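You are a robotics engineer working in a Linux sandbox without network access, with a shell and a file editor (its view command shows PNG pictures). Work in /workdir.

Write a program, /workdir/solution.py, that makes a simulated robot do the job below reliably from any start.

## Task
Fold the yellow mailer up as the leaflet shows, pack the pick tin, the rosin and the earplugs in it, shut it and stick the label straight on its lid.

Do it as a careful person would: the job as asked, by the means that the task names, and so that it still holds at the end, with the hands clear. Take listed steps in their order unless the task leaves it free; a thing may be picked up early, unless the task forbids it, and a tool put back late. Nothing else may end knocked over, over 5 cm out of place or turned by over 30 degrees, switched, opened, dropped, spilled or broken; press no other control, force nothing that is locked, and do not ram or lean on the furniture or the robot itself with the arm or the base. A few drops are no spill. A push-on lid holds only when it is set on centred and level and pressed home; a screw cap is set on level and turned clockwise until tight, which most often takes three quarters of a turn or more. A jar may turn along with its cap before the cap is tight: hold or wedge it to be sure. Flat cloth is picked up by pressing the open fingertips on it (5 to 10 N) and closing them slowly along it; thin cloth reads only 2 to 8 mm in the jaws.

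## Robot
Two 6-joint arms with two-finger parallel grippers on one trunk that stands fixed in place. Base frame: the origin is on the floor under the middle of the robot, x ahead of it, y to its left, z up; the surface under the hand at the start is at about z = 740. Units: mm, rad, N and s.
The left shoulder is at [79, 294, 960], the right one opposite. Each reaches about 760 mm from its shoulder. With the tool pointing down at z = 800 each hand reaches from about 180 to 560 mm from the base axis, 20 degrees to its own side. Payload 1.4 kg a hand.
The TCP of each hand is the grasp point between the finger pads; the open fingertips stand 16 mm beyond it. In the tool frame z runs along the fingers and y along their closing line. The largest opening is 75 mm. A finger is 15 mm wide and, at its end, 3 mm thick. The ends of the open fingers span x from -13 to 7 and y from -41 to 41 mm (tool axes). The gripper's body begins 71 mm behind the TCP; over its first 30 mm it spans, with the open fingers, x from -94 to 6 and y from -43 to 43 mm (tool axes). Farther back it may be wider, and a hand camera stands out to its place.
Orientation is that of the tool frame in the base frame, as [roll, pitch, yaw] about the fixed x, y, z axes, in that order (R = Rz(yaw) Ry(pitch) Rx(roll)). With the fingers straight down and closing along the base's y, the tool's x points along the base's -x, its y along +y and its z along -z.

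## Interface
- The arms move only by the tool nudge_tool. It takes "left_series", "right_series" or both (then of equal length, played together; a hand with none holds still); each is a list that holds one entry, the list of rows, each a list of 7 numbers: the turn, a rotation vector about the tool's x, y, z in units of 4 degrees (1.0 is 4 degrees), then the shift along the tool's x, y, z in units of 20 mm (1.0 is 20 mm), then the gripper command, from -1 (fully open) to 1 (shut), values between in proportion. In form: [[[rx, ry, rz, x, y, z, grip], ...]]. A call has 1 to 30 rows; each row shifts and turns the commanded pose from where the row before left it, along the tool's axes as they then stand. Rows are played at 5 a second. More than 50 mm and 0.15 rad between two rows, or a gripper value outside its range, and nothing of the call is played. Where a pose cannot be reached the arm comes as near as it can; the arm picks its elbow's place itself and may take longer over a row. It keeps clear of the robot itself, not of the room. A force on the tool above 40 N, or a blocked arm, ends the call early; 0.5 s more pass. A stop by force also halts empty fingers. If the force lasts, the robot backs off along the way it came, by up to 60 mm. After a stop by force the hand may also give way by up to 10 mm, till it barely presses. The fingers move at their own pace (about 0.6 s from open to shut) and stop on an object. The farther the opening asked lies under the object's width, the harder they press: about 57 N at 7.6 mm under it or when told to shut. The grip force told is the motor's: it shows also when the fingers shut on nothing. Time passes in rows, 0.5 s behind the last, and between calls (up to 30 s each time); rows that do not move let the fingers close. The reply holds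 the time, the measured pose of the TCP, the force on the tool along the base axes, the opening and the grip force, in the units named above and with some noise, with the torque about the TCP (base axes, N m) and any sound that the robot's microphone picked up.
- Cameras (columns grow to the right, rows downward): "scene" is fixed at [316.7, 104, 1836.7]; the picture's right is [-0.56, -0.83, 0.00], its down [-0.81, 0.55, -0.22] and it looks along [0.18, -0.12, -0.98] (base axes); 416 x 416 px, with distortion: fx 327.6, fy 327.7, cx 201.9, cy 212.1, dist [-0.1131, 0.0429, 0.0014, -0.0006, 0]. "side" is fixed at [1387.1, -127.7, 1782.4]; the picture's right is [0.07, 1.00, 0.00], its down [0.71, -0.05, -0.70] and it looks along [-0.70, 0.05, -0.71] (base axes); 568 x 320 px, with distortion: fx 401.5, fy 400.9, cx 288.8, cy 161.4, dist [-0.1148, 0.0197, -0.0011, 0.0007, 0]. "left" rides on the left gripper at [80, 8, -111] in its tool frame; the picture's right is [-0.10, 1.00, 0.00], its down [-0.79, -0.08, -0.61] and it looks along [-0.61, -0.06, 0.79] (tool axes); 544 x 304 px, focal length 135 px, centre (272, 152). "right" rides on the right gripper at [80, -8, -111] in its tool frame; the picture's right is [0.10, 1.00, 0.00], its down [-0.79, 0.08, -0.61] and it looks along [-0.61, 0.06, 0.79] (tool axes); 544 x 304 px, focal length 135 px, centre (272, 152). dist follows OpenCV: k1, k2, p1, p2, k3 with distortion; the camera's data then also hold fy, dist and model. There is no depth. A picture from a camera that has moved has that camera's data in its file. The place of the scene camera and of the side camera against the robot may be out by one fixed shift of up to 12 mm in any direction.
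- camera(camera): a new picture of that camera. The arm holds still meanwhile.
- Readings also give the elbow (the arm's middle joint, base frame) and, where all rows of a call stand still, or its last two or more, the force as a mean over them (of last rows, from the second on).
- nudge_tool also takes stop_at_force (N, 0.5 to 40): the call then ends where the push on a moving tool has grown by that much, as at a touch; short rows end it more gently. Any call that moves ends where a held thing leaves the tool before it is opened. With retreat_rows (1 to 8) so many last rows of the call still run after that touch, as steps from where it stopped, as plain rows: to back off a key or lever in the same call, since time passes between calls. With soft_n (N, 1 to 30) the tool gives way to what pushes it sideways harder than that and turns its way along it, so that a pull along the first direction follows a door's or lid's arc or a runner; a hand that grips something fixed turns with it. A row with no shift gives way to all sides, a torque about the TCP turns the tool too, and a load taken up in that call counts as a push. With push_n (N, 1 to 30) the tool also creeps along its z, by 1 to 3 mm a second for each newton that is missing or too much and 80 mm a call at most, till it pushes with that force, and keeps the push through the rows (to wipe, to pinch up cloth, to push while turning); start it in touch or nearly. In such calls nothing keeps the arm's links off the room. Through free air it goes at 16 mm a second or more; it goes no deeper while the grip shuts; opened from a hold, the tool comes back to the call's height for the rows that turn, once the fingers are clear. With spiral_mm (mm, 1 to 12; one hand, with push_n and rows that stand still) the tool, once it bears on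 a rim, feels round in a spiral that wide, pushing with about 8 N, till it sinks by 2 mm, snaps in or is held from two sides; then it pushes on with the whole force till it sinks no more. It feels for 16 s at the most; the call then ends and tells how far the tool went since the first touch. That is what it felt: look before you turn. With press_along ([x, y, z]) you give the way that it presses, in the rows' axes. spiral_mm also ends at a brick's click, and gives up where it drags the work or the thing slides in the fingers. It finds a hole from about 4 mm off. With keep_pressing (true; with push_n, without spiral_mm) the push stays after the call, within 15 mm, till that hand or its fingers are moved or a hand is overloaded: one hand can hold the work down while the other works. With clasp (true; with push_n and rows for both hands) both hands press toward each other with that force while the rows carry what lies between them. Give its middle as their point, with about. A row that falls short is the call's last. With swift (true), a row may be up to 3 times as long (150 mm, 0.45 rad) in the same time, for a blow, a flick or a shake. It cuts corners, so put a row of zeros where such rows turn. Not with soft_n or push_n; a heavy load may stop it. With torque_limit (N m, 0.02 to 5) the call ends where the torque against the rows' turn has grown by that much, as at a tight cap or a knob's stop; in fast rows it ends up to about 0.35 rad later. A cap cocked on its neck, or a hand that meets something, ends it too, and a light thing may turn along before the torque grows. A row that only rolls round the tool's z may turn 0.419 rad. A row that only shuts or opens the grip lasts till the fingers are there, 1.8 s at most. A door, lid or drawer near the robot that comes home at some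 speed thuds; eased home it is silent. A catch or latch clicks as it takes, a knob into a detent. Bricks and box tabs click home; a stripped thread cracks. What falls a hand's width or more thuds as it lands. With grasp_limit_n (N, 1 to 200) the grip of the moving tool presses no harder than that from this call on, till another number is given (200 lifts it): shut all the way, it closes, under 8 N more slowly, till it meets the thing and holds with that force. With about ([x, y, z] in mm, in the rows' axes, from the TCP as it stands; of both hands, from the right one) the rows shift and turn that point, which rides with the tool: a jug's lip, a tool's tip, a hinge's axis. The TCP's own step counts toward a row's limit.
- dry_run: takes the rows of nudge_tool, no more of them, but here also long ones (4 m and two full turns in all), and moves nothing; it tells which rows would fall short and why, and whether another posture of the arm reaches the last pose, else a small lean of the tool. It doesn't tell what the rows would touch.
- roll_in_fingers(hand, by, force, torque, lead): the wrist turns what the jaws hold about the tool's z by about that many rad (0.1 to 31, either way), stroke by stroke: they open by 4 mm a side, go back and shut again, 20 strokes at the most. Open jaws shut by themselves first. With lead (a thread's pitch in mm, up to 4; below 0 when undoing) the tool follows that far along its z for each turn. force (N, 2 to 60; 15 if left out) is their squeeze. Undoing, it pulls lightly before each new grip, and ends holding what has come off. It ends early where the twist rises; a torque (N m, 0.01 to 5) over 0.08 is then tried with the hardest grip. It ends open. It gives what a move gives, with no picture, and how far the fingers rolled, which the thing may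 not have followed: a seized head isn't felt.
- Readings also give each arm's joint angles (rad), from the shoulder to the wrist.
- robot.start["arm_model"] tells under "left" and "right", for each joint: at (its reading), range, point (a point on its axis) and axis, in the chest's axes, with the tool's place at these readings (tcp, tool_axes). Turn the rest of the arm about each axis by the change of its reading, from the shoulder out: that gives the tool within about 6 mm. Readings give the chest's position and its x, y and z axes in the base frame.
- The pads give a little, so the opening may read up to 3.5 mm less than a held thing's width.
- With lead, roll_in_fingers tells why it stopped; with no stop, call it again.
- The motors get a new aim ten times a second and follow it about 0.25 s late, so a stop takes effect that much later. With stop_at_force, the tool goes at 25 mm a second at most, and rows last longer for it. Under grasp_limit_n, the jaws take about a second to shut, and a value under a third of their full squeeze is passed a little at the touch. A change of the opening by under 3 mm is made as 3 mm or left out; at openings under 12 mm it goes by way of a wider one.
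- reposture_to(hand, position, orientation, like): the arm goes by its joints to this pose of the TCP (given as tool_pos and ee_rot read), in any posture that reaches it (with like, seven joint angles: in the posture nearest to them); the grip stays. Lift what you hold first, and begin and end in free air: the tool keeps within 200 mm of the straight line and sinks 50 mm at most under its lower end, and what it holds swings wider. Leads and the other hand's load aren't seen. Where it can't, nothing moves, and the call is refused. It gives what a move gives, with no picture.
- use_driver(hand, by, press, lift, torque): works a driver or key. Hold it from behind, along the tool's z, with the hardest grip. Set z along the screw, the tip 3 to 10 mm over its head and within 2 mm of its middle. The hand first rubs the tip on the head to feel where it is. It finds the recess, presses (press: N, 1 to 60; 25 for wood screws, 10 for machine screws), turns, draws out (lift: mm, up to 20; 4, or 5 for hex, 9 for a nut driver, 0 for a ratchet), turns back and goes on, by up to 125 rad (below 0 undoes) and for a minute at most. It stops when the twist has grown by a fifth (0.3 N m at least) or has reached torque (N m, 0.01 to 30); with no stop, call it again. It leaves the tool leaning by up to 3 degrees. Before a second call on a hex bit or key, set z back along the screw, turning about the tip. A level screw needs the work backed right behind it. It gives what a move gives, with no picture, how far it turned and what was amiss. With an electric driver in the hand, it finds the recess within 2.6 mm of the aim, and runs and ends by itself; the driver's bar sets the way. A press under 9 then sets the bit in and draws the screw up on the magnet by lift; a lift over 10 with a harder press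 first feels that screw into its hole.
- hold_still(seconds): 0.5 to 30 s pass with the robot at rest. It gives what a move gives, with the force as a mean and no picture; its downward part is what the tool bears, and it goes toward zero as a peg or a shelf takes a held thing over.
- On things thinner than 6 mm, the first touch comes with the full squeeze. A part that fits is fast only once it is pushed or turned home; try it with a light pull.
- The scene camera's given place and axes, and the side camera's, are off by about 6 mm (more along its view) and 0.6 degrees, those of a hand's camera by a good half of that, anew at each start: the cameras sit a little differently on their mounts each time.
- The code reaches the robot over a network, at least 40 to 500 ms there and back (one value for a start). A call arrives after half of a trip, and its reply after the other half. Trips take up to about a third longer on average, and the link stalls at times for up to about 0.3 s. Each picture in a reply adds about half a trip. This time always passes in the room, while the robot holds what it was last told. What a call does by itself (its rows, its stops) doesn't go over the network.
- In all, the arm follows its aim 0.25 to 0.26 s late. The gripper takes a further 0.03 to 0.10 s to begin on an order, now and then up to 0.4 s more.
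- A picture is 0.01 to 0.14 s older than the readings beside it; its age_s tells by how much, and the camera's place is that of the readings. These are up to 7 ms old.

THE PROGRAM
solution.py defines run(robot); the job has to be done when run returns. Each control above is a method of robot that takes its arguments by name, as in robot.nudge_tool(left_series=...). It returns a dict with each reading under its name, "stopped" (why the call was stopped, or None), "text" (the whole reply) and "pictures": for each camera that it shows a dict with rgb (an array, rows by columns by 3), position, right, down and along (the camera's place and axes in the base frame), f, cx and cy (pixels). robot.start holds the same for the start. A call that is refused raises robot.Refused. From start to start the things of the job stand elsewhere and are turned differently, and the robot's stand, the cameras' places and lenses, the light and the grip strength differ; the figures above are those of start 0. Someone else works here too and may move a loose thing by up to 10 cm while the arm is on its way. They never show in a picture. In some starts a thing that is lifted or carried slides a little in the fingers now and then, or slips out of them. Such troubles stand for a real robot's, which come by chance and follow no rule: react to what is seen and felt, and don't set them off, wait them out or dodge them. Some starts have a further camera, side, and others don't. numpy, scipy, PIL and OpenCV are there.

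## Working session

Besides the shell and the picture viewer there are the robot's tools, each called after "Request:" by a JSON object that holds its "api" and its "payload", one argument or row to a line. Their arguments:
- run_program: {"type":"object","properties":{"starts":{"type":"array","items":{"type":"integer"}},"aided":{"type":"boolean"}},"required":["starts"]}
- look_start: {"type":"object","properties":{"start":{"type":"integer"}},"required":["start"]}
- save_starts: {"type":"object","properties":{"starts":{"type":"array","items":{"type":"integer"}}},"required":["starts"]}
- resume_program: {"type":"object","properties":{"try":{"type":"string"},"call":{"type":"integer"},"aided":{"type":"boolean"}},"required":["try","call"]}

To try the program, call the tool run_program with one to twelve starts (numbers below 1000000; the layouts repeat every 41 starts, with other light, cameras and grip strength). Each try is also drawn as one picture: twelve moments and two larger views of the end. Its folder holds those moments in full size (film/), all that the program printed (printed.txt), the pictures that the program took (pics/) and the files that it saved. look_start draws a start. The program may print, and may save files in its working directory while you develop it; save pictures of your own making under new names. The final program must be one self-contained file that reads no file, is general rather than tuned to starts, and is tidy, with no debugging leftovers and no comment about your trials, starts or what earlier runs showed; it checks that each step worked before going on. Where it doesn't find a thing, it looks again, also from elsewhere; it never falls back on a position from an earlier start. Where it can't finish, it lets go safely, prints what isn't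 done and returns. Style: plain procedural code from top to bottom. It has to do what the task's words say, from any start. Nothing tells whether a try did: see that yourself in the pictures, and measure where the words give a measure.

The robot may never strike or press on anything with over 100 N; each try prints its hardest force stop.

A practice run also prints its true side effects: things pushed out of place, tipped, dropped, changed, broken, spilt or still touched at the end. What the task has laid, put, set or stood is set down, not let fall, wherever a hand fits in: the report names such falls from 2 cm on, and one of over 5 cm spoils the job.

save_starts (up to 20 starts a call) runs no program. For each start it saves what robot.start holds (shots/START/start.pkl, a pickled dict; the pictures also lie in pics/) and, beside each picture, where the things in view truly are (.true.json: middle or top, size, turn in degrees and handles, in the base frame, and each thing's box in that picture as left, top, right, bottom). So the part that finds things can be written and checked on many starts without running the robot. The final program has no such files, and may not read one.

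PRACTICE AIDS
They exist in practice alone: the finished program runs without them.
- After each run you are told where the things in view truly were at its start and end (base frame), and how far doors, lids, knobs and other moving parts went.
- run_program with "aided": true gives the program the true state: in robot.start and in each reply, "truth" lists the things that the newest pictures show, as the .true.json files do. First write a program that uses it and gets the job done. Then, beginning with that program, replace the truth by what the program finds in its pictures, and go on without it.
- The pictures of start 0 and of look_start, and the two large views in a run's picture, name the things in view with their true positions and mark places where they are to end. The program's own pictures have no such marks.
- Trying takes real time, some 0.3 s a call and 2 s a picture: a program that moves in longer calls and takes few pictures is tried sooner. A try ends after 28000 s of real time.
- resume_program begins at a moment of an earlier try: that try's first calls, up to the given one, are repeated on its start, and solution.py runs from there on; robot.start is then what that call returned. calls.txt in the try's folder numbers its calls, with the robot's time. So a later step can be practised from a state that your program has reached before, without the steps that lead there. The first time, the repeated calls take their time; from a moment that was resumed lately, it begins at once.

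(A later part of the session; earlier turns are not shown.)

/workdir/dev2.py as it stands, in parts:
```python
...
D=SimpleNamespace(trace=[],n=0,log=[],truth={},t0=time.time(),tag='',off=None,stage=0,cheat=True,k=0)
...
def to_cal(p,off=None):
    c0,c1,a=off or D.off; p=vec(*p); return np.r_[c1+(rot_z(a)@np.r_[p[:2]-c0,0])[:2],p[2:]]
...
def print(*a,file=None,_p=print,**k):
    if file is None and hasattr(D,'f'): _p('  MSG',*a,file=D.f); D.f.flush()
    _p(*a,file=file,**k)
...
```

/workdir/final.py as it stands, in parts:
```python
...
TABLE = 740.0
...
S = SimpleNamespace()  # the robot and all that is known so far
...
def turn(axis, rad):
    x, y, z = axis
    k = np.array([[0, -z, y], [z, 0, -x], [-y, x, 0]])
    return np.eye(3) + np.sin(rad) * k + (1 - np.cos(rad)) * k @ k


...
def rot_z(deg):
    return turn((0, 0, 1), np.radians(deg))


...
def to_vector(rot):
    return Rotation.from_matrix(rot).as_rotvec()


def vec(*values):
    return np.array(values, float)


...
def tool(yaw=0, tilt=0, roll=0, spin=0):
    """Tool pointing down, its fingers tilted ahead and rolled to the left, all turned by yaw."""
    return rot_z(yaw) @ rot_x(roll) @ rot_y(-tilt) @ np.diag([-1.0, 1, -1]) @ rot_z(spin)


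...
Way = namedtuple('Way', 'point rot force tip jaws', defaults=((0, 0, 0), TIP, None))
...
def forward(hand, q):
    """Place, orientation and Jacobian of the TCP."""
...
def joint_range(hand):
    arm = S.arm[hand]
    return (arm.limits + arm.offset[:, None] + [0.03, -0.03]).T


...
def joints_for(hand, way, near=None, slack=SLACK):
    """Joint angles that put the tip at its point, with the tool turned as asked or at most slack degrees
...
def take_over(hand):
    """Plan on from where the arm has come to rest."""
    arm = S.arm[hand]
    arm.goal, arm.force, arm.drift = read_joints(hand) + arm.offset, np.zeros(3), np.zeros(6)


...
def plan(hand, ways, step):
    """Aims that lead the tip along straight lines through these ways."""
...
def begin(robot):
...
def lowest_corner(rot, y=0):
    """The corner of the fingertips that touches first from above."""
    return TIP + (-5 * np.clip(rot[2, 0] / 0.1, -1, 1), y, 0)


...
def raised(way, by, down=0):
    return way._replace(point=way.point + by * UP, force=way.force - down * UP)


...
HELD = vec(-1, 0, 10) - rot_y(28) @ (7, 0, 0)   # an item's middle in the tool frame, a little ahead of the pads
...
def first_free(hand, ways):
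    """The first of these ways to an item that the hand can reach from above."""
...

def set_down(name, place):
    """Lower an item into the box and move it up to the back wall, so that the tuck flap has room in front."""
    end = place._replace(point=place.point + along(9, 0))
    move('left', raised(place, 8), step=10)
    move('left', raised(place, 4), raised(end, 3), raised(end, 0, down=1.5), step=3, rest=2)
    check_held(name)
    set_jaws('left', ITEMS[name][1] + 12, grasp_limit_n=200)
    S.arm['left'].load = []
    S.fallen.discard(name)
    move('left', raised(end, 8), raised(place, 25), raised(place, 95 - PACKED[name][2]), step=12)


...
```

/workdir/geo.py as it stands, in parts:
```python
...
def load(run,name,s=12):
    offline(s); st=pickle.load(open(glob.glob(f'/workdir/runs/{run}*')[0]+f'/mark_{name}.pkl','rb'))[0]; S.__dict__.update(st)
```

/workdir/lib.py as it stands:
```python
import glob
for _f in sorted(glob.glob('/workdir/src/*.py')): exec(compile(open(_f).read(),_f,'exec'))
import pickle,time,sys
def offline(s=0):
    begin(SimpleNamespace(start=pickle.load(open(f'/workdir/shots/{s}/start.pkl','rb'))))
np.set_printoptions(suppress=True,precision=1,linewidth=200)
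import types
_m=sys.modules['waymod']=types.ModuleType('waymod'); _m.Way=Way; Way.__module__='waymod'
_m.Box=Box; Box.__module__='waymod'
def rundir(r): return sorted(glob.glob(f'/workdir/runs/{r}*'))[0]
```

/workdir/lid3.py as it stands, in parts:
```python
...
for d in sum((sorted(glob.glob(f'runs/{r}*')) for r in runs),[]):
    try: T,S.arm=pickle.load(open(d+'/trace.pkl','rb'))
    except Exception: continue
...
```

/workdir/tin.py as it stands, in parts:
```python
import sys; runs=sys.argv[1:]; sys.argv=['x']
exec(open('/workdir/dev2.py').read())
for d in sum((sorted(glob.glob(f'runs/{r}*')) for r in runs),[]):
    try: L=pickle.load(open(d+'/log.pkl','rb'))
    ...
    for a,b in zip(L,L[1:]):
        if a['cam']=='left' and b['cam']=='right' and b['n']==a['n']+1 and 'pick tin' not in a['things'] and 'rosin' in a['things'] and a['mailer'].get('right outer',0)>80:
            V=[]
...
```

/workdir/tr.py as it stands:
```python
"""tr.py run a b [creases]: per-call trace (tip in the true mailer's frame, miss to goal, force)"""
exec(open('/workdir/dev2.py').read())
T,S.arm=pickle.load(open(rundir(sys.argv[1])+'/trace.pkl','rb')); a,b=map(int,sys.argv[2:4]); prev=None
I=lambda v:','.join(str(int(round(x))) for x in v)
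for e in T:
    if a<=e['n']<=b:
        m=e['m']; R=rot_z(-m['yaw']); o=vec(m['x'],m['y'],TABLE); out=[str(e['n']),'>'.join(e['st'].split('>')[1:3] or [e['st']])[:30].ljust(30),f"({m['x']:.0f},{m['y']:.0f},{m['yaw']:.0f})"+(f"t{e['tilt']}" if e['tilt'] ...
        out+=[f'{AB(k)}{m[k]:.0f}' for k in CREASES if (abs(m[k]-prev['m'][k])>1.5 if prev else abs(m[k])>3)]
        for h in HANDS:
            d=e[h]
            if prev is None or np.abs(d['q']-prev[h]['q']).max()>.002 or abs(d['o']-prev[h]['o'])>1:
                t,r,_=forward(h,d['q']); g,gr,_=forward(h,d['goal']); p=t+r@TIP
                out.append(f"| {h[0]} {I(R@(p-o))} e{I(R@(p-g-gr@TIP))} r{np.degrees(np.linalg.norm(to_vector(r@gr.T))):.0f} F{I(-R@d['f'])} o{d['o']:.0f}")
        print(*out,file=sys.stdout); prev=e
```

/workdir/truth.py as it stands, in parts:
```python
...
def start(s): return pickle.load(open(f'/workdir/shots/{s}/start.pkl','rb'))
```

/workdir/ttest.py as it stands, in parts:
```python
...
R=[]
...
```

```bash
cd /workdir; cat > tin2.py <<'E'
import sys; runs=sys.argv[1:]; sys.argv=['x']
exec(open('/workdir/dev2.py').read())
for d in sum((sorted(glob.glob(f'runs/{r}*')) for r in runs),[]):
    try: T,S.arm=pickle.load(open(d+'/trace.pkl','rb'))
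    except Exception: continue
    idx=[i for i,e in enumerate(T) if 'set_down' in e['st']][:4]
    if not idx: continue
    D.off=pickle.load(open(sorted(glob.glob(d+'/mark_*'))[0],'rb'))[3]
    out=[]
    for e in T[idx[0]-1:idx[-1]+1]:
        m=e['m']; R=rot_z(-m['yaw']); o=vec(m['x'],m['y'],TABLE); h=e['left']; t,r,_=forward('left',h['q']); g,gr,_=forward('left',h['goal'])
        p=R@(to_cal(e['things']['pick tin']['centre'])-o); q=R@(t+r@HELD-o); w=R@(t+r@HELD-g-gr@HELD)
        out.append(f"b{m['x']-e['model']['x']:.0f} tin{p[0]:.0f},{p[2]:.0f} h{q[0]:.0f} e{w[0]:.0f}")
    print(d[5:].replace('start',''),' | '.join(out))
E
python tin2.py 101 095 094
```

```text
101_128 b-3 tin8,98 h6 e1 | b-3 tin6,13 h4 e-2 | b1 tin10,11 h6 e-4 | b1 tin10,11 h7 e-4 | b1 tin10,11 h2 e0
101_133 b-2 tin6,100 h5 e-0 | b-2 tin5,15 h3 e-2 | b1 tin10,11 h8 e-3 | b1 tin10,11 h7 e-4 | b1 tin10,11 h0 e-2
101_142 b0 tin0,100 h2 e-0 | b0 tin-3,14 h-3 e-5 | b0 tin8,11 h9 e-2 | b0 tin8,11 h8 e-3 | b0 tin8,11 h3 e1
101_144 b-3 tin7,103 h5 e-1 | b-3 tin4,18 h2 e-4 | b-0 tin10,11 h8 e-4 | b-0 tin10,11 h9 e-3 | b-0 tin10,11 h2 e-1
101_145 b-3 tin-9,99 h4 e-3 | b-3 tin-8,16 h4 e-3 | b-3 tin1,12 h13 e-3 | b-3 tin2,11 h12 e-3 | b-3 tin2,11 h5 e-1
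101_148 b-7 tin9,99 h9 e-0 | b-7 tin7,13 h7 e-2 | b-2 tin10,11 h11 e-3 | b-2 tin10,11 h11 e-2 | b-2 tin10,11 h3 e-1
101_158 b-2 tin-2,101 h5 e-0 | b-2 tin-5,13 h2 e-3 | b-2 tin4,12 h12 e-2 | b-2 tin4,11 h11 e-3 | b-2 tin4,11 h4 e-1
101_160 b-2 tin6,94 h4 e-2 | b-2 tin7,13 h3 e-3 | b4 tin10,11 h7 e-2 | b4 tin10,11 h6 e-2 | b4 tin10,11 h-1 e-1
095_43 b-2 tin-4,100 h5 e-0 | b-2 tin-6,13 h1 e-4 | b-2 tin4,12 h13 e-1 | b-2 tin5,11 h12 e-2 | b-2 tin5,11 h4 e-1
095_46 b-3 tin11,101 h8 e1 | b-3 tin7,14 h3 e-3 | b1 tin10,11 h8 e-4 | b1 tin10,11 h8 e-4 | b1 tin10,11 h1 e-2
095_48 b-2 tin7,99 h5 e-1 | b-2 tin5,13 h1 e-4 | b2 tin10,12 h8 e-3 | b2 tin10,11 h7 e-3 | b2 tin10,11 h1 e-0
095_52 b-3 tin4,100 h6 e-1 | b-3 tin2,14 h4 e-3 | b-2 tin11,11 h12 e-3 | b-2 tin11,11 h11 e-4 | b-2 tin11,11 h4 e-1
095_53 b-2 tin-8,97 h4 e-0 | b-2 tin-8,13 h3 e-2 | b-2 tin2,12 h13 e-1 | b-2 tin2,11 h12 e-2 | b-2 tin2,11 h3 e-2
095_55 b-2 tin8,99 h5 e-1 | b-2 tin5,13 h2 e-3 | b-0 tin10,11 h7 e-5 | b-0 tin10,11 h7 e-6 | b-0 tin10,11 h3 e0
095_58 b-4 tin10,97 h8 e1 | b-4 tin8,12 h4 e-3 | b-0 tin10,11 h8 e-4 | b-0 tin10,11 h7 e-6 | b-0 tin10,11 h3 e-0
095_68 b-4 tin5,102 h8 e1 | b-4 tin2,15 h5 e-2 | b-3 tin10,11 h13 e-2 | b-3 tin10,11 h13 e-2 | b-3 tin10,11 h5 e-1
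095_85 b-0 tin-1,100 h3 e-0 | b-0 tin-2,14 h1 e-2 | b-0 tin8,12 h12 e-0 | b-0 tin8,11 h11 e-1 | b-0 tin8,11 h4 e1
095_97 b-3 tin-3,101 h6 e0 | b-3 tin-4,16 h4 e-2 | b-3 tin4,12 h13 e-2 | b-3 tin4,11 h12 e-3 | b-3 tin4,11 h5 e-1
094_39 b0 tin-3,94 h1 e-2 | b0 tin-4,13 h0 e-3 | b0 tin4,11 h8 e-4 | b0 tin4,11 h9 e-3 | b0 tin4,11 h2 e-1
094_41 b-1 tin6,99 h4 e0 | b-1 tin4,12 h2 e-2 | b-1 tin10,11 h9 e-4 | b0 tin9,11 h7 e-5 | b0 tin9,11 h-0 e-3
094_42 b-2 tin5,101 h5 e-0 | b-2 tin4,15 h3 e-2 | b1 tin9,11 h8 e-3 | b1 tin9,11 h7 e-5 | b1 tin9,11 h1 e-1
094_44 b0 tin3,103 h2 e-0 | b0 tin2,18 h0 e-2 | b0 tin10,11 h10 e-1 | b0 tin10,11 h10 e-2 | b0 tin10,11 h3 e0
094_45 b-3 tin7,98 h5 e-1 | b-3 tin4,14 h3 e-3 | b-1 tin10,11 h8 e-4 | b-1 tin10,11 h9 e-4 | b-1 tin10,11 h2 e-1
094_47 b0 tin3,99 h2 e-1 | b0 tin1,12 h-0 e-4 | b0 tin10,12 h9 e-3 | b0 tin10,11 h8 e-5 | b0 tin10,11 h3 e-1
094_49 b0 tin8,98 h2 e-1 | b0 tin8,13 h1 e-2 | b5 tin11,11 h4 e-3 | b5 tin11,11 h6 e-1 | b5 tin11,11 h-2 e0
094_50 b-4 tin-1,96 h5 e-2 | b-4 tin-2,12 h3 e-4 | b-4 tin6,11 h13 e-3 | b-3 tin6,11 h11 e-4 | b-3 tin6,11 h5 e-1
094_54 b-4 tin-6,100 h7 e-0 | b-4 tin-9,14 h5 e-2 | b-4 tin2,12 h15 e-2 | b-4 tin2,11 h15 e-1 | b-4 tin2,11 h7 e-1
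094_56 b-1 tin-5,98 h4 e-0 | b-1 tin-6,13 h2 e-3 | b-1 tin5,11 h11 e-2 | b-1 tin5,11 h11 e-2 | b-1 tin5,11 h3 e-1
094_57 b-2 tin1,101 h5 e-1 | b-2 tin0,15 h3 e-2 | b-2 tin10,11 h13 e-1 | b-2 tin10,11 h13 e-1 | b-2 tin10,11 h6 e1
094_66 b-6 tin7,95 h9 e-0 | b-6 tin5,12 h7 e-2 | b-4 tin10,11 h15 e-1 | b-3 tin10,11 h15 e0 | b-3 tin9,11 h5 e-1
```

```bash
cd /workdir; python tr.py 094_start66 726 775 | cut -c1-180; grep -a -n "shutting the lid" runs/10[01]_*/printed.txt runs/09[67]_*/printed.txt | head
```

```text
727 shut_lid:123>observe:25        (385,11,-2) front90 back91 lid20 tuck65 LFE90 LBE90 LW91 LO90 LR85 LI94 RFE90 RBE90 RW88 RO90 RR85 RI94 | l -2,216,160 e-1,2,0 r0 F-1,0,0 o75 | r
728 shut_lid:123>observe:25        (385,11,-2) | r 15,-215,159 e-1,0,-1 r0 F-1,1,0 o75
732 shut_lid:125>hand_tuck_over:69 (385,11,-2) | l -2,217,160 e-1,2,0 r0 F1,0,1 o75 | r -40,-111,181 e-2,0,-3 r1 F0,1,2 o32
733 shut_lid:125>hand_tuck_over:69 (385,11,-2) | l -2,217,160 e-1,2,0 r0 F0,0,0 o75 | r -34,-97,183 e0,1,-1 r0 F1,1,0 o32
734 shut_lid:125>hand_tuck_over:69 (385,11,-2) RW91 | r -26,-61,185 e1,0,2 r1 F1,1,-1 o32
735 shut_lid:125>hand_tuck_over:69 (385,8,-2)t1z3 lid22 tuck67 | r -28,-57,187 e0,2,3 r1 F1,0,-2 o2
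736 shut_lid:125>hand_tuck_over:70 (388,8,-0)t2z4 lid26 | r -32,-56,182 e-1,2,2 r2 F1,1,-3 o2
737 shut_lid:125>hand_tuck_over:70 (390,7,-0)t3z5 lid28 | r -36,-55,179 e-4,1,1 r2 F1,0,-4 o2
738 shut_lid:125>hand_tuck_over:70 (391,7,1)t3z6 tuck72 | r -36,-54,177 e-4,2,2 r2 F2,1,-3 o2
739 shut_lid:125>hand_tuck_over:70 (392,5,1)t3z7 tuck76 | r -36,-53,175 e-4,2,2 r2 F1,0,-4 o2
740 shut_lid:125>hand_tuck_over:70 (393,5,2)t4z7 tuck81 | r -35,-52,173 e-3,3,4 r2 F3,-1,-4 o2
741 shut_lid:125>hand_tuck_over:70 (397,4,2)t4z9 lid31 tuck83 | r -36,-51,170 e-2,2,3 r2 F3,0,-5 o2
742 shut_lid:125>hand_tuck_over:70 (398,4,2)t5z9 | r -35,-50,171 e0,3,4 r2 F3,-1,-4 o2
743 shut_lid:125>hand_tuck_over:70 (398,4,2)t5z9
745 shut_lid:125>hand_tuck_over:73 (398,4,2)t4z9 | l 10,5,206 e-1,0,0 r0 F2,0,0 o75 | r -34,-50,171 e0,3,4 r2 F3,-1,-4 o2
746 shut_lid:125>hand_tuck_over:74 (398,4,2)t4z9 | l 16,3,187 e-4,-1,4 r1 F1,0,-3 o75 | r -34,-50,170 e0,3,3 r2 F2,-1,-3 o2
747 shut_lid:125>hand_tuck_over:75 (398,4,2)t4z9 | l 17,3,187 e-3,-1,4 r1 F2,-1,-3 o75 | r -34,-50,170 e0,3,3 r2 F4,-1,-3 o2
748 shut_lid:125>hand_tuck_over:75 (399,4,2)t5z9 | l 15,2,185 e-4,-2,3 r1 F2,-1,-3 o75 | r -35,-50,170 e0,3,3 r2 F2,0,-3 o2
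749 shut_lid:125>hand_tuck_over:75 (399,4,2)t5z10 | l 15,2,184 e-4,-2,2 r1 F3,-1,-3 o75 | r -35,-50,170 e0,3,3 r2 F2,-1,-3 o2
750 shut_lid:125>hand_tuck_over:76 (420,-1,-1)t5z10 lid38 tuck76 | l -13,9,176 e-4,0,1 r1 F0,0,-4 o55 | r -47,-49,165 e6,1,-2 r1 F1,0,-1 o2
752 shut_lid:125>hand_tuck_over:78 (424,5,-1) lid30 tuck84 | l -13,9,172 e0,6,-3 r2 F-1,0,-2 o55 | r -39,-61,169 e0,1,0 r0 F2,0,-1 o22
753 shut_lid:125>hand_tuck_over:79 (424,5,-1) | l -14,8,172 e0,5,-3 r2 F-1,0,-1 o55 | r -47,-120,165 e1,0,0 r0 F-1,0,0 o22
754 shut_lid:125>hand_tuck_over:80 (424,5,-1) | l -13,8,171 e0,5,-3 r2 F0,0,-2 o55 | r -14,-214,159 e0,0,-1 r0 F1,0,3 o75
755 shut_lid:126>fold_tuck:88      (424,5,-1) lid32 tuck93 | l -13,11,160 e0,8,-12 r3 F0,0,-2 o55 | r -14,-214,159 e0,0,-1 r0 F0,0,1 o75
756 shut_lid:126>fold_tuck:88      (424,5,-1) lid35 tuck98 | l -12,12,153 e-1,9,-15 r3 F0,0,-4 o55
757 shut_lid:126>fold_tuck:88      (424,5,-1) tuck104 | l -11,12,150 e0,9,-14 r3 F1,0,-2 o51 | r -14,-213,160 e0,0,0 r0 F1,0,1 o75
759 shut_lid:126>fold_tuck:88      (442,3,-2) tuck110 | l -8,12,148 e-4,8,-14 r3 F4,0,-2 o48 | r -28,-211,160 e0,0,0 r0 F0,0,1 o75
761 shut_lid:126>fold_tuck:88      (458,-0,-1) tuck120 | l -2,10,146 e-2,6,-13 r2 F5,1,-2 o45
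763 shut_lid:126>fold_tuck:88      (472,-2,-1) tuck126 | l 1,10,146 e0,8,-12 r2 F3,0,-2 o43
765 shut_lid:127>swing_lid:99      (476,-3,-0) lid62 | l -24,7,107 e4,5,2 r1 F-1,-1,-2 o43
766 shut_lid:127>swing_lid:103     (476,-3,-0) lid67 | l -26,6,99 e4,4,2 r1 F-1,-1,-3 o43
767 shut_lid:127>swing_lid:103     (477,-3,-0) lid71 | l -27,6,96 e4,3,4 r1 F0,-1,-3 o43
768 shut_lid:127>swing_lid:103     (477,-3,-0) | l -28,6,94 e3,3,2 r1 F1,-1,-4 o43
770 shut_lid:128                   (480,-7,-0) lid76 tuck101 | l -38,8,99 e5,3,0 r1 F1,0,-3 o74 | r -72,-201,162 e1,1,2 r0 F0,0,1 o75
772 shut_lid:131                   (480,-7,-0) lid91 tuck88 | l -47,6,78 e0,1,1 r0 F1,0,-13 o74
773 shut_lid:133                   (480,-7,-0) | l -48,5,78 e-1,0,1 r0 F1,0,-14 o74 | r -71,-200,162 e2,1,2 r0 F0,0,1 o75
774 shut_lid:134                   (480,-7,-0) | l -12,7,138 e-1,2,0 r0 F1,-1,0 o74
775 attempt:81><lambda             (480,-7,-0) | l -53,217,161 e-2,0,1 r0 F-2,0,0 o74
runs/100_start148/printed.txt:1:shutting the lid: the lid does not go down
runs/100_start148/printed.txt:2:shutting the lid: the tuck flap has slipped
```

```bash
cd /workdir; cat runs/102_start167/printed.txt; tail -32 runs/102_start167/calls.txt | cut -c1-150; cat fake2.py; ls runs/102_start167/pics | tr '\n' ' '
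```

```text
Stopped: the left hand cannot reach [534. 359. 756.]. Not done: prepare, raise walls, fold ears, fold sides, pack items, shut box, label box.
60 119.6 s nudge_tool
61 120.7 s nudge_tool
62 123.3 s nudge_tool
63 123.5 s camera
64 125.5 s nudge_tool
65 125.8 s camera
66 128.6 s nudge_tool
67 128.9 s camera
68 131.7 s nudge_tool
69 132.0 s camera
70 133.5 s nudge_tool
71 134.7 s nudge_tool
72 136.4 s nudge_tool
73 141.4 s nudge_tool
74 143.5 s nudge_tool
75 144.9 s nudge_tool
76 146.0 s nudge_tool
77 148.2 s nudge_tool
78 148.4 s camera
79 150.6 s nudge_tool
80 150.9 s camera
81 152.7 s nudge_tool
82 152.9 s camera
83 155.6 s nudge_tool
84 155.8 s camera
85 160.0 s nudge_tool
86 161.2 s nudge_tool
87 162.9 s nudge_tool
88 166.6 s nudge_tool
89 168.8 s nudge_tool
90 170.1 s nudge_tool
91 171.7 s nudge_tool
"""python fake2.py N..: whole job on a perfect-tracking stand-in; reports reach failures and tight gaps"""
import os,sys
_d=f'/tmp/fk{os.getpid()}'; os.makedirs(_d,exist_ok=True); os.chdir(_d)
exec(open('/workdir/dev2.py').read())
TH=pickle.load(open('/workdir/v/things.pkl','rb'))
class Fake:
    Refused=Exception
    def __init__(s,n): s.start=pickle.load(open(f'/workdir/shots/{n}/start.pkl','rb'))
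    def __getattr__(s,k):
        def f(**a):
            r=dict(S.reading); r.update(stopped=None,text='click' if 'latch' in stack() else '',truth=[]); r['time']+=.7+a.get('seconds',0)+.2*max([len(v[0]) for x,v in a.items() if 'series' in x]+[0])
            for h in HANDS:
                q=S.arm[h].goal-S.arm[h].offset; j=np.zeros(7); j[JOINTS]=q; t,R,_=forward(h,q)
                r.update({h+'_joint angles':j,h+'_tool_pos':t,h+'_ee_rot':Rotation.from_matrix(R).as_euler('xyz'),h+'_contact_force':-np.array(S.arm[h].force),h+'_opening':max(2.1 if 'pack' not in stack() else ITEMS[[k for k in PACKED if k not in DONE][0]][1],S.arm[h].opening)}); r.pop(h+'_mean force',None)
            return r
        return f
snap=lambda c:None
def survey():
    t=TH[N]['yellow mailer']; S.mailer=flat_mailer(*t['centre'][:2],wrap(t['yaw']+90))
    for h in HANDS: travel(h,home(h))
def track(v,m,k): return S.mailer
def agreement(v,m): return 1
def find_thing(v,name,near,within):
    if name=='label': t=TH[N][name]; return Box(vec(*t['centre']),wrap(t['yaw']+90),LABEL),True
    if name in S.things: POS[name]=S.things[name]
    t=TH[N].get(name) or dict(centre=(230,250,748),yaw=-90); return POS.setdefault(name,Box(vec(*t['centre']),t['yaw'],ITEMS[name])),True
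tint=lambda v,n:0
project=lambda v,p:0
sample=lambda a,b:-1
_lay=lay_label
def lay_label(): _lay(); DONE.append('label')
def label_on_lid(): return 'label' in DONE
def find_label(v): return find_thing(v,'label',0,0)
_pack=pack
def pack(name): _pack(name); DONE.append(name)
def lies_in_box(name): return name in DONE
_push=push_item
def push_item(name,x,y): _push(name,x,y); POS[name]=S.things[name]; G['pushes']=G.get('pushes',0)+1
_aim=aim_for
def aim_for(h,q,force,tip):
    c,r=balls_at(h,q); o,ro=balls_at(OTHER[h],S.arm[OTHER[h]].goal); st=stack(); key='>'.join(x.split(':')[0] for x in st.split('>')[:3])
    g={'arm':(cdist(c[0],o[0])-ro-r[:,None]).min()}
    for k,b in S.things.items():
        if not(k in ITEMS and('push_item' in st or 'pick_up' in st)) and not(k in('label','feeder') and 'peel' in st): g[k]=(box_distance(c[0],b)-r).min()
    g['forearm-card']=(card_distance(c[0,:17],S.mailer)-r[:17]).min()
    if q[2]<0.75: G[h[0]+' '+key+' STRETCH']=min(q[2]*100,G.get(h[0]+' '+key+' STRETCH',99))
    for k,v in g.items():
        if v<LIM and 'together' not in st: G[h[0]+' '+key+' '+k]=min(v,G.get(h[0]+' '+key+' '+k,99))
    return _aim(h,q,force,tip)
_jf=joints_for
def joints_for(h,way,near=None,slack=SLACK):
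    q=_jf(h,way,near,slack)
    if q is not None and sys._getframe(1).f_code.co_name=='plan':
        e=np.degrees(np.linalg.norm(to_vector(forward(h,q)[1].T@way.rot))); key='>'.join(x.split(':')[0] for x in stack().split('>')[:3])+' SLACK'
        if e>4: G[key]=max(e,G.get(key,0))
    return q
mark=lambda n:None; LIM=float(os.environ.get('LIM',4))
for N in map(int,sys.argv[1:]):
    S.__dict__.clear(); G={}; POS={}; DONE=[]; D.stage=0; D.n=0; D.t0=time.time(); full()(Fake(N)); o=[l for l in open('out.txt').read().split('\n') if l and not l.startswith('   V') and 'click' not in l]
    print(N,np.round(S.work),'\n  '.join(l[:200] for l in o),'\n    ',{k:round(v) for k,v in G.items()},file=sys.stdout)
000_left.json 000_left.png 000_right.json 000_right.png 000_scene.json 000_scene.png 000_side.json 000_side.png 003_scene.json 003_scene.png 005_left.json 005_left.png 009_right.json 009_right.png 014_left.json 014_left.png 016_left.json 016_left.png 019_left.json 019_left.png 022_left.json 022_left.png 024_left.json 024_left.png 027_left.json 027_left.png 031_right.json 031_right.png 034_right.json 034_right.png 036_right.json 036_right.png 039_right.json 039_right.png 042_right.json 042_right.png 044_right.json 044_right.png 049_right.json 049_right.png 051_right.json 051_right.png 055_left.json 055_left.png 058_left.json 058_left.png 060_left.json 060_left.png 062_left.json 062_left.png 065_left.json 065_left.png 067_left.json 067_left.png 070_left.json 070_left.png 081_left.json 081_left.png 083_left.json 083_left.png 085_left.json 085_left.png 088_left.json 088_left.png 098_left.json 098_left.png 101_left.json 101_left.png 103_left.json 103_left.png 105_left.json 105_left.png 
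```

```bash
cd /workdir; cat > t.py <<'E'
import sys; sys.argv=['x']
exec(open('/workdir/dev2.py').read())
class R: start=pickle.load(open('/workdir/shots/3/start.pkl','rb'))
begin(R)
np.set_printoptions(precision=2,suppress=True)
print(joint_range('left'))
for tilt,roll in ((0,0),(10,-25),(15,-40)):
  for p in ((593,224),(593,300),(593,359),(560,359),(537,340),(534,359),(430,359),(320,359),(320,420),(535,420),(600,420)):
    ahead=np.clip((p[0]-330)/10,-12,12); rot=tool(0,ahead+tilt,roll)
    w=Way(vec(*p,756),rot,tip=lowest_corner(rot)); q=joints_for('left',w)
    print(tilt,roll,p,None if q is None else (q,round(np.degrees(np.linalg.norm(to_vector(forward('left',q)[1].T@rot))),1)))
E
python t.py; python - <<'E'
import cv2,numpy as np
T=[cv2.imread(f'/workdir/runs/102_start167/pics/{n:03d}_left.png') for n in (55,58,60,62,65,67,70,81,83,85,88,98,101,103,105)]
cv2.imwrite('/workdir/v/m.png',np.vstack([np.hstack(T[i:i+3]) for i in range(0,15,3)]))
E
```

```text
[[-2.55 -1.51  0.06 -1.51  0.06 -2.03]
 [ 2.99  2.03  3.02  1.51  3.08  2.03]]
0 0 (593, 224) (array([0.14, 1.45, 0.28, 1.21, 1.6 , 0.14]), np.float64(0.1))
0 0 (593, 300) (array([-0.  ,  1.33,  0.52,  1.08,  1.57, -0.  ]), np.float64(0.0))
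0 0 (593, 359) (array([-0.11,  1.38,  0.41,  1.14,  1.55, -0.11]), np.float64(0.0))
0 0 (560, 359) (array([-0.12,  1.1 ,  0.97,  0.86,  1.55, -0.11]), np.float64(0.0))
0 0 (537, 340) (array([-0.08,  0.98,  1.21,  0.75,  1.55, -0.08]), np.float64(0.0))
0 0 (534, 359) (array([-0.12,  0.98,  1.21,  0.74,  1.55, -0.12]), np.float64(0.0))
0 0 (430, 359) (array([-0.15,  0.65,  1.82,  0.5 ,  1.54, -0.15]), np.float64(0.0))
0 0 (320, 359) (array([-0.19,  0.48,  2.15,  0.53,  1.57, -0.19]), np.float64(0.0))
0 0 (320, 420) (array([-0.37,  0.53,  2.07,  0.56,  1.58, -0.37]), np.float64(0.0))
0 0 (535, 420) (array([-0.24,  1.03,  1.11,  0.8 ,  1.52, -0.24]), np.float64(0.0))
0 0 (600, 420) (array([-0.21,  1.42,  0.33,  1.13,  1.53, -0.21]), np.float64(3.4))
10 -25 (593, 224) (array([-0.01,  1.05,  1.16,  0.51,  1.17,  0.17]), np.float64(0.0))
10 -25 (593, 300) (array([-0.15,  1.1 ,  1.07,  0.62,  1.11,  0.02]), np.float64(0.0))
10 -25 (593, 359) (array([-0.26,  1.18,  0.9 ,  0.77,  1.08, -0.1 ]), np.float64(0.0))
10 -25 (560, 359) (array([-0.28,  1.02,  1.2 ,  0.62,  1.07, -0.12]), np.float64(0.0))
10 -25 (537, 340) (array([-0.25,  0.92,  1.42,  0.5 ,  1.08, -0.09]), np.float64(0.0))
10 -25 (534, 359) (array([-0.3 ,  0.93,  1.39,  0.54,  1.07, -0.14]), np.float64(0.0))
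10 -25 (430, 359) (array([-0.37,  0.66,  1.91,  0.38,  1.05, -0.24]), np.float64(0.0))
10 -25 (320, 359) (array([-0.46,  0.52,  2.15,  0.52,  1.11, -0.43]), np.float64(0.0))
10 -25 (320, 420) (array([-0.62,  0.62,  1.97,  0.68,  1.13, -0.61]), np.float64(0.0))
10 -25 (535, 420) (array([-0.41,  1.03,  1.18,  0.71,  1.04, -0.27]), np.float64(0.0))
10 -25 (600, 420) (array([-0.37,  1.51,  0.22,  1.16,  1.05, -0.21]), np.float64(0.4))
15 -40 (593, 224) (array([-0.08,  1.03,  1.35,  0.23,  0.92,  0.28]), np.float64(0.0))
15 -40 (593, 300) (array([-0.23,  1.1 ,  1.2 ,  0.42,  0.85,  0.1 ]), np.float64(0.0))
15 -40 (593, 359) (array([-0.34,  1.2 ,  0.98,  0.63,  0.81, -0.03]), np.float64(0.0))
15 -40 (560, 359) (array([-0.37,  1.06,  1.25,  0.52,  0.8 , -0.06]), np.float64(0.0))
15 -40 (537, 340) (array([-0.34,  0.96,  1.47,  0.39,  0.81, -0.04]), np.float64(0.0))
15 -40 (534, 359) (array([-0.39,  0.98,  1.42,  0.45,  0.79, -0.09]), np.float64(0.0))
15 -40 (430, 359) (array([-0.48,  0.74,  1.89,  0.36,  0.78, -0.26]), np.float64(0.0))
15 -40 (320, 359) (array([-0.6 ,  0.65,  2.07,  0.62,  0.86, -0.58]), np.float64(0.0))
15 -40 (320, 420) (array([-0.74,  0.77,  1.84,  0.85,  0.9 , -0.76]), np.float64(0.0))
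15 -40 (535, 420) (array([-0.5 ,  1.11,  1.15,  0.7 ,  0.77, -0.25]), np.float64(0.0))
15 -40 (600, 420) (array([-0.44,  1.56,  0.24,  1.1 ,  0.78, -0.16]), np.float64(0.4))
```

View /workdir/v/m.png

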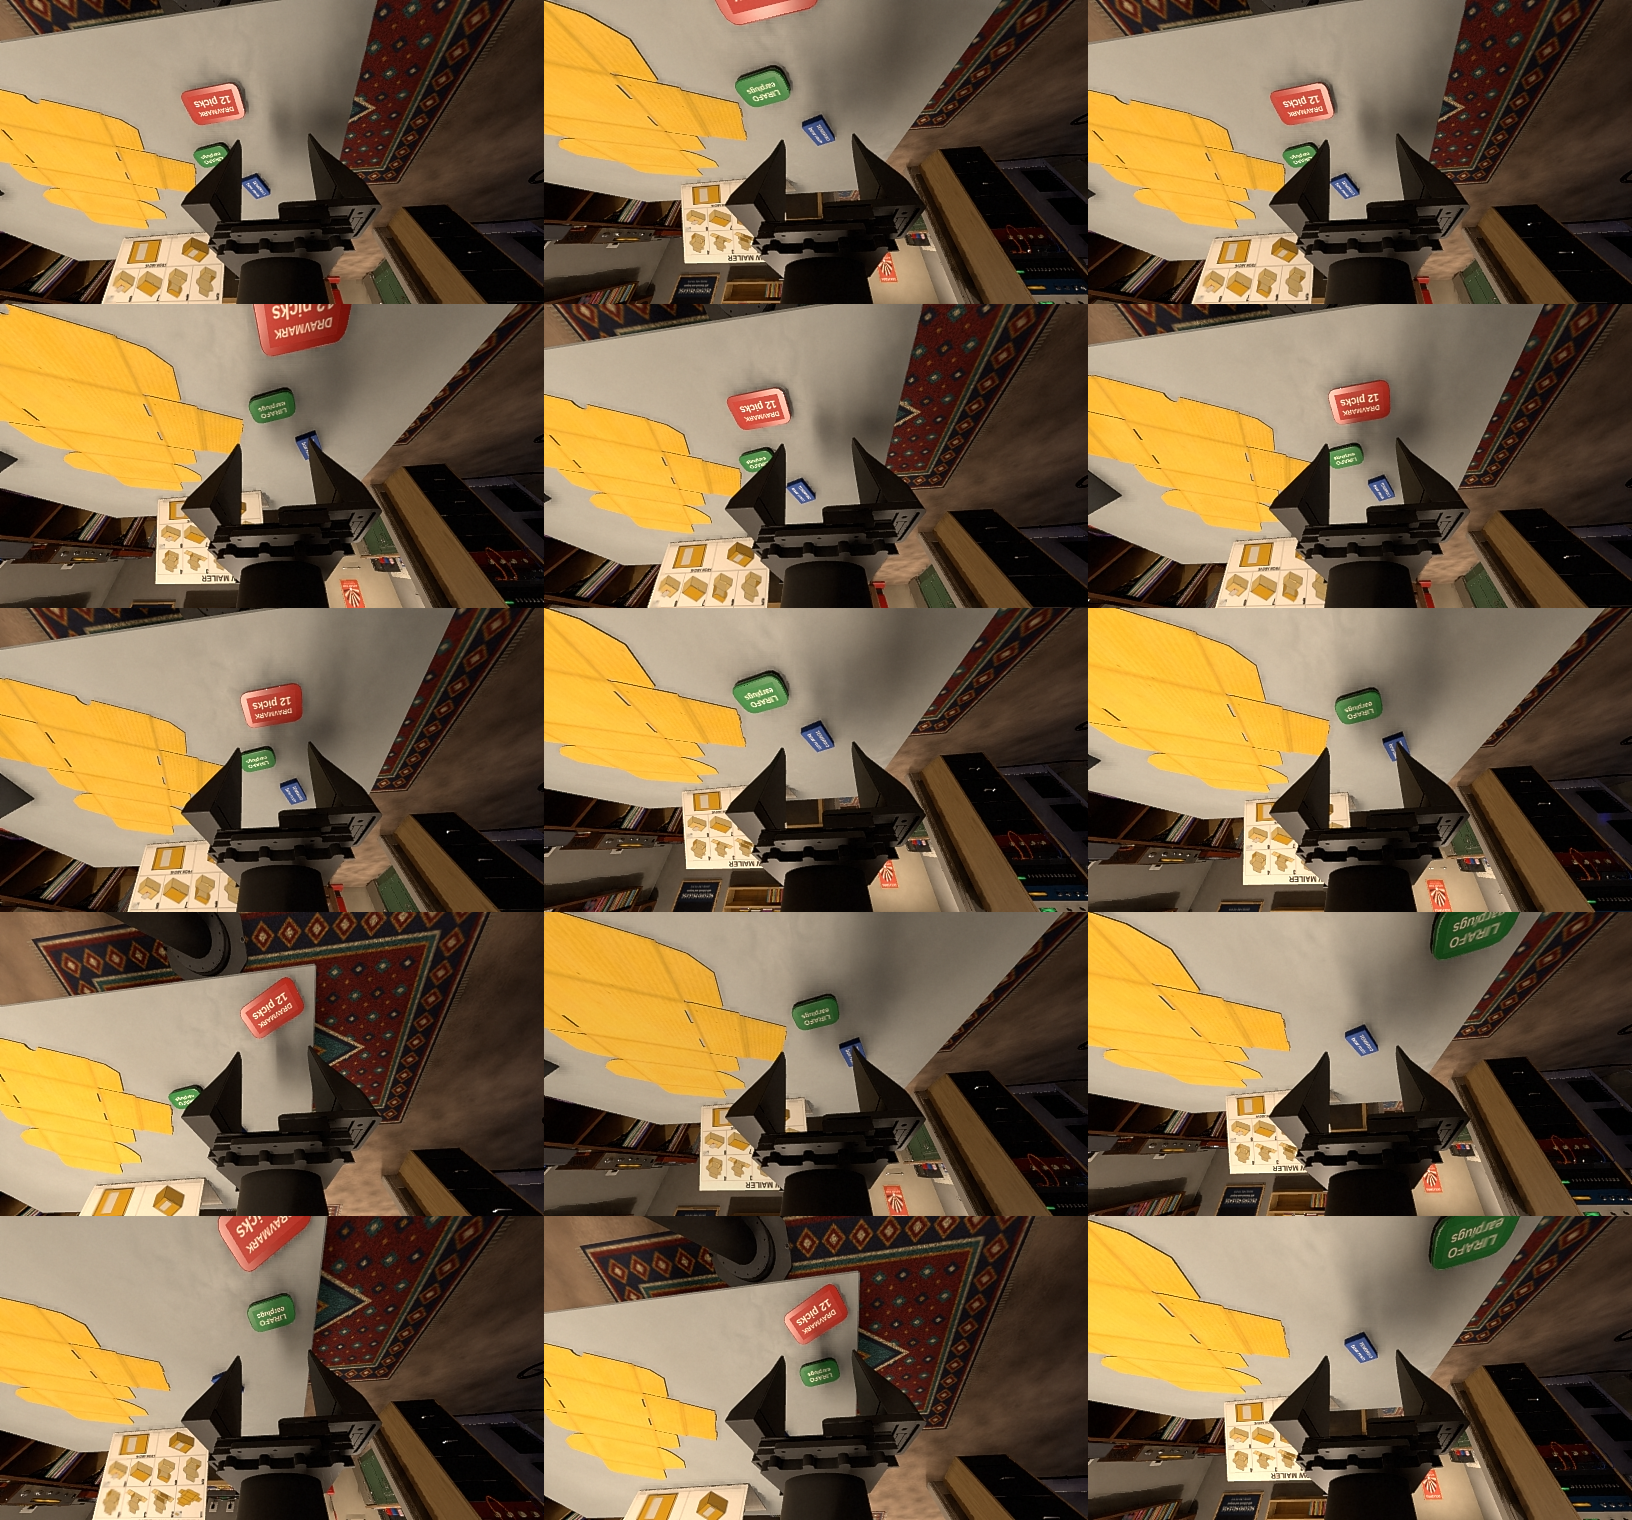

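```bash
cd /workdir; cat > t.py <<'E'
import sys; sys.argv=['x']
exec(open('/workdir/dev2.py').read())
class R: start=pickle.load(open('/workdir/shots/3/start.pkl','rb'))
begin(R)
np.set_printoptions(precision=2,suppress=True)
arm=S.arm['left']; sh,el,wr=arm.points[1:4]
for a in np.arange(0,.7,.06): print(round(a,2),round(np.linalg.norm(el+turn(arm.axes[2],a-arm.at[2])@(wr-el)-sh),2),end=' | ')
print()
rng=np.random.default_rng(0); bad=0
for k in range(40):
    arm.offset=rng.normal(0,[.02,.015,.015,.03,.03,.03]); take_over('left')
    x=rng.uniform(588,600); rot=tool(0,12,0)
    try: rot=first_free('left',[Way(vec(x,224,756),tool(0,12+t,r)) for t,r in ((0,0),(10,-25),(15,-40))]).rot
    except Mishap as e: print(e); continue
    w=Way(vec(x,224,756),rot,tip=lowest_corner(rot)); arm.goal=joints_for('left',w); out=[arm.goal[2]]
    try:
        for p in ((x,359),(535,359),(534,359)):
            plan('left',[w._replace(point=vec(*p,756))],10); out.append(arm.goal[2])
        plan('left',[raised(w._replace(point=vec(*p,756)),35)],10)
    except Mishap as e: print(k,np.round(out,2),e); bad+=1
print(bad)
E
sed -i "s/^begin(R)/begin(R); del S.things['unseen']; S.mailer['y']=-100/" t.py; python t.py
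```

```text
0.0 512.5 | 0.06 514.12 | 0.12 515.28 | 0.18 515.98 | 0.24 516.21 | 0.3 515.98 | 0.36 515.29 | 0.42 514.13 | 0.48 512.51 | 0.54 510.43 | 0.6 507.89 | 0.66 504.89 | 
0
```

```bash
cd /workdir; sed -i 's/range(40)/range(150)/; s/rng.uniform(588,600)/rng.uniform(585,605)/; s/        plan(.left.,\[raised.*/&\n        if min(out)<.26: print("low",np.round(out,2))/' t.py; python t.py
```

```text
0.0 512.5 | 0.06 514.12 | 0.12 515.28 | 0.18 515.98 | 0.24 516.21 | 0.3 515.98 | 0.36 515.29 | 0.42 514.13 | 0.48 512.51 | 0.54 510.43 | 0.6 507.89 | 0.66 504.89 | 
low [0.23 0.12 0.07 0.07]
low [0.26 0.4  1.21 1.21]
low [0.24 0.38 1.21 1.21]
low [0.26 0.33 1.21 1.21]
low [0.25 0.39 1.21 1.21]
low [0.25 0.39 1.21 1.21]
low [0.25 0.34 1.21 1.21]
0
```

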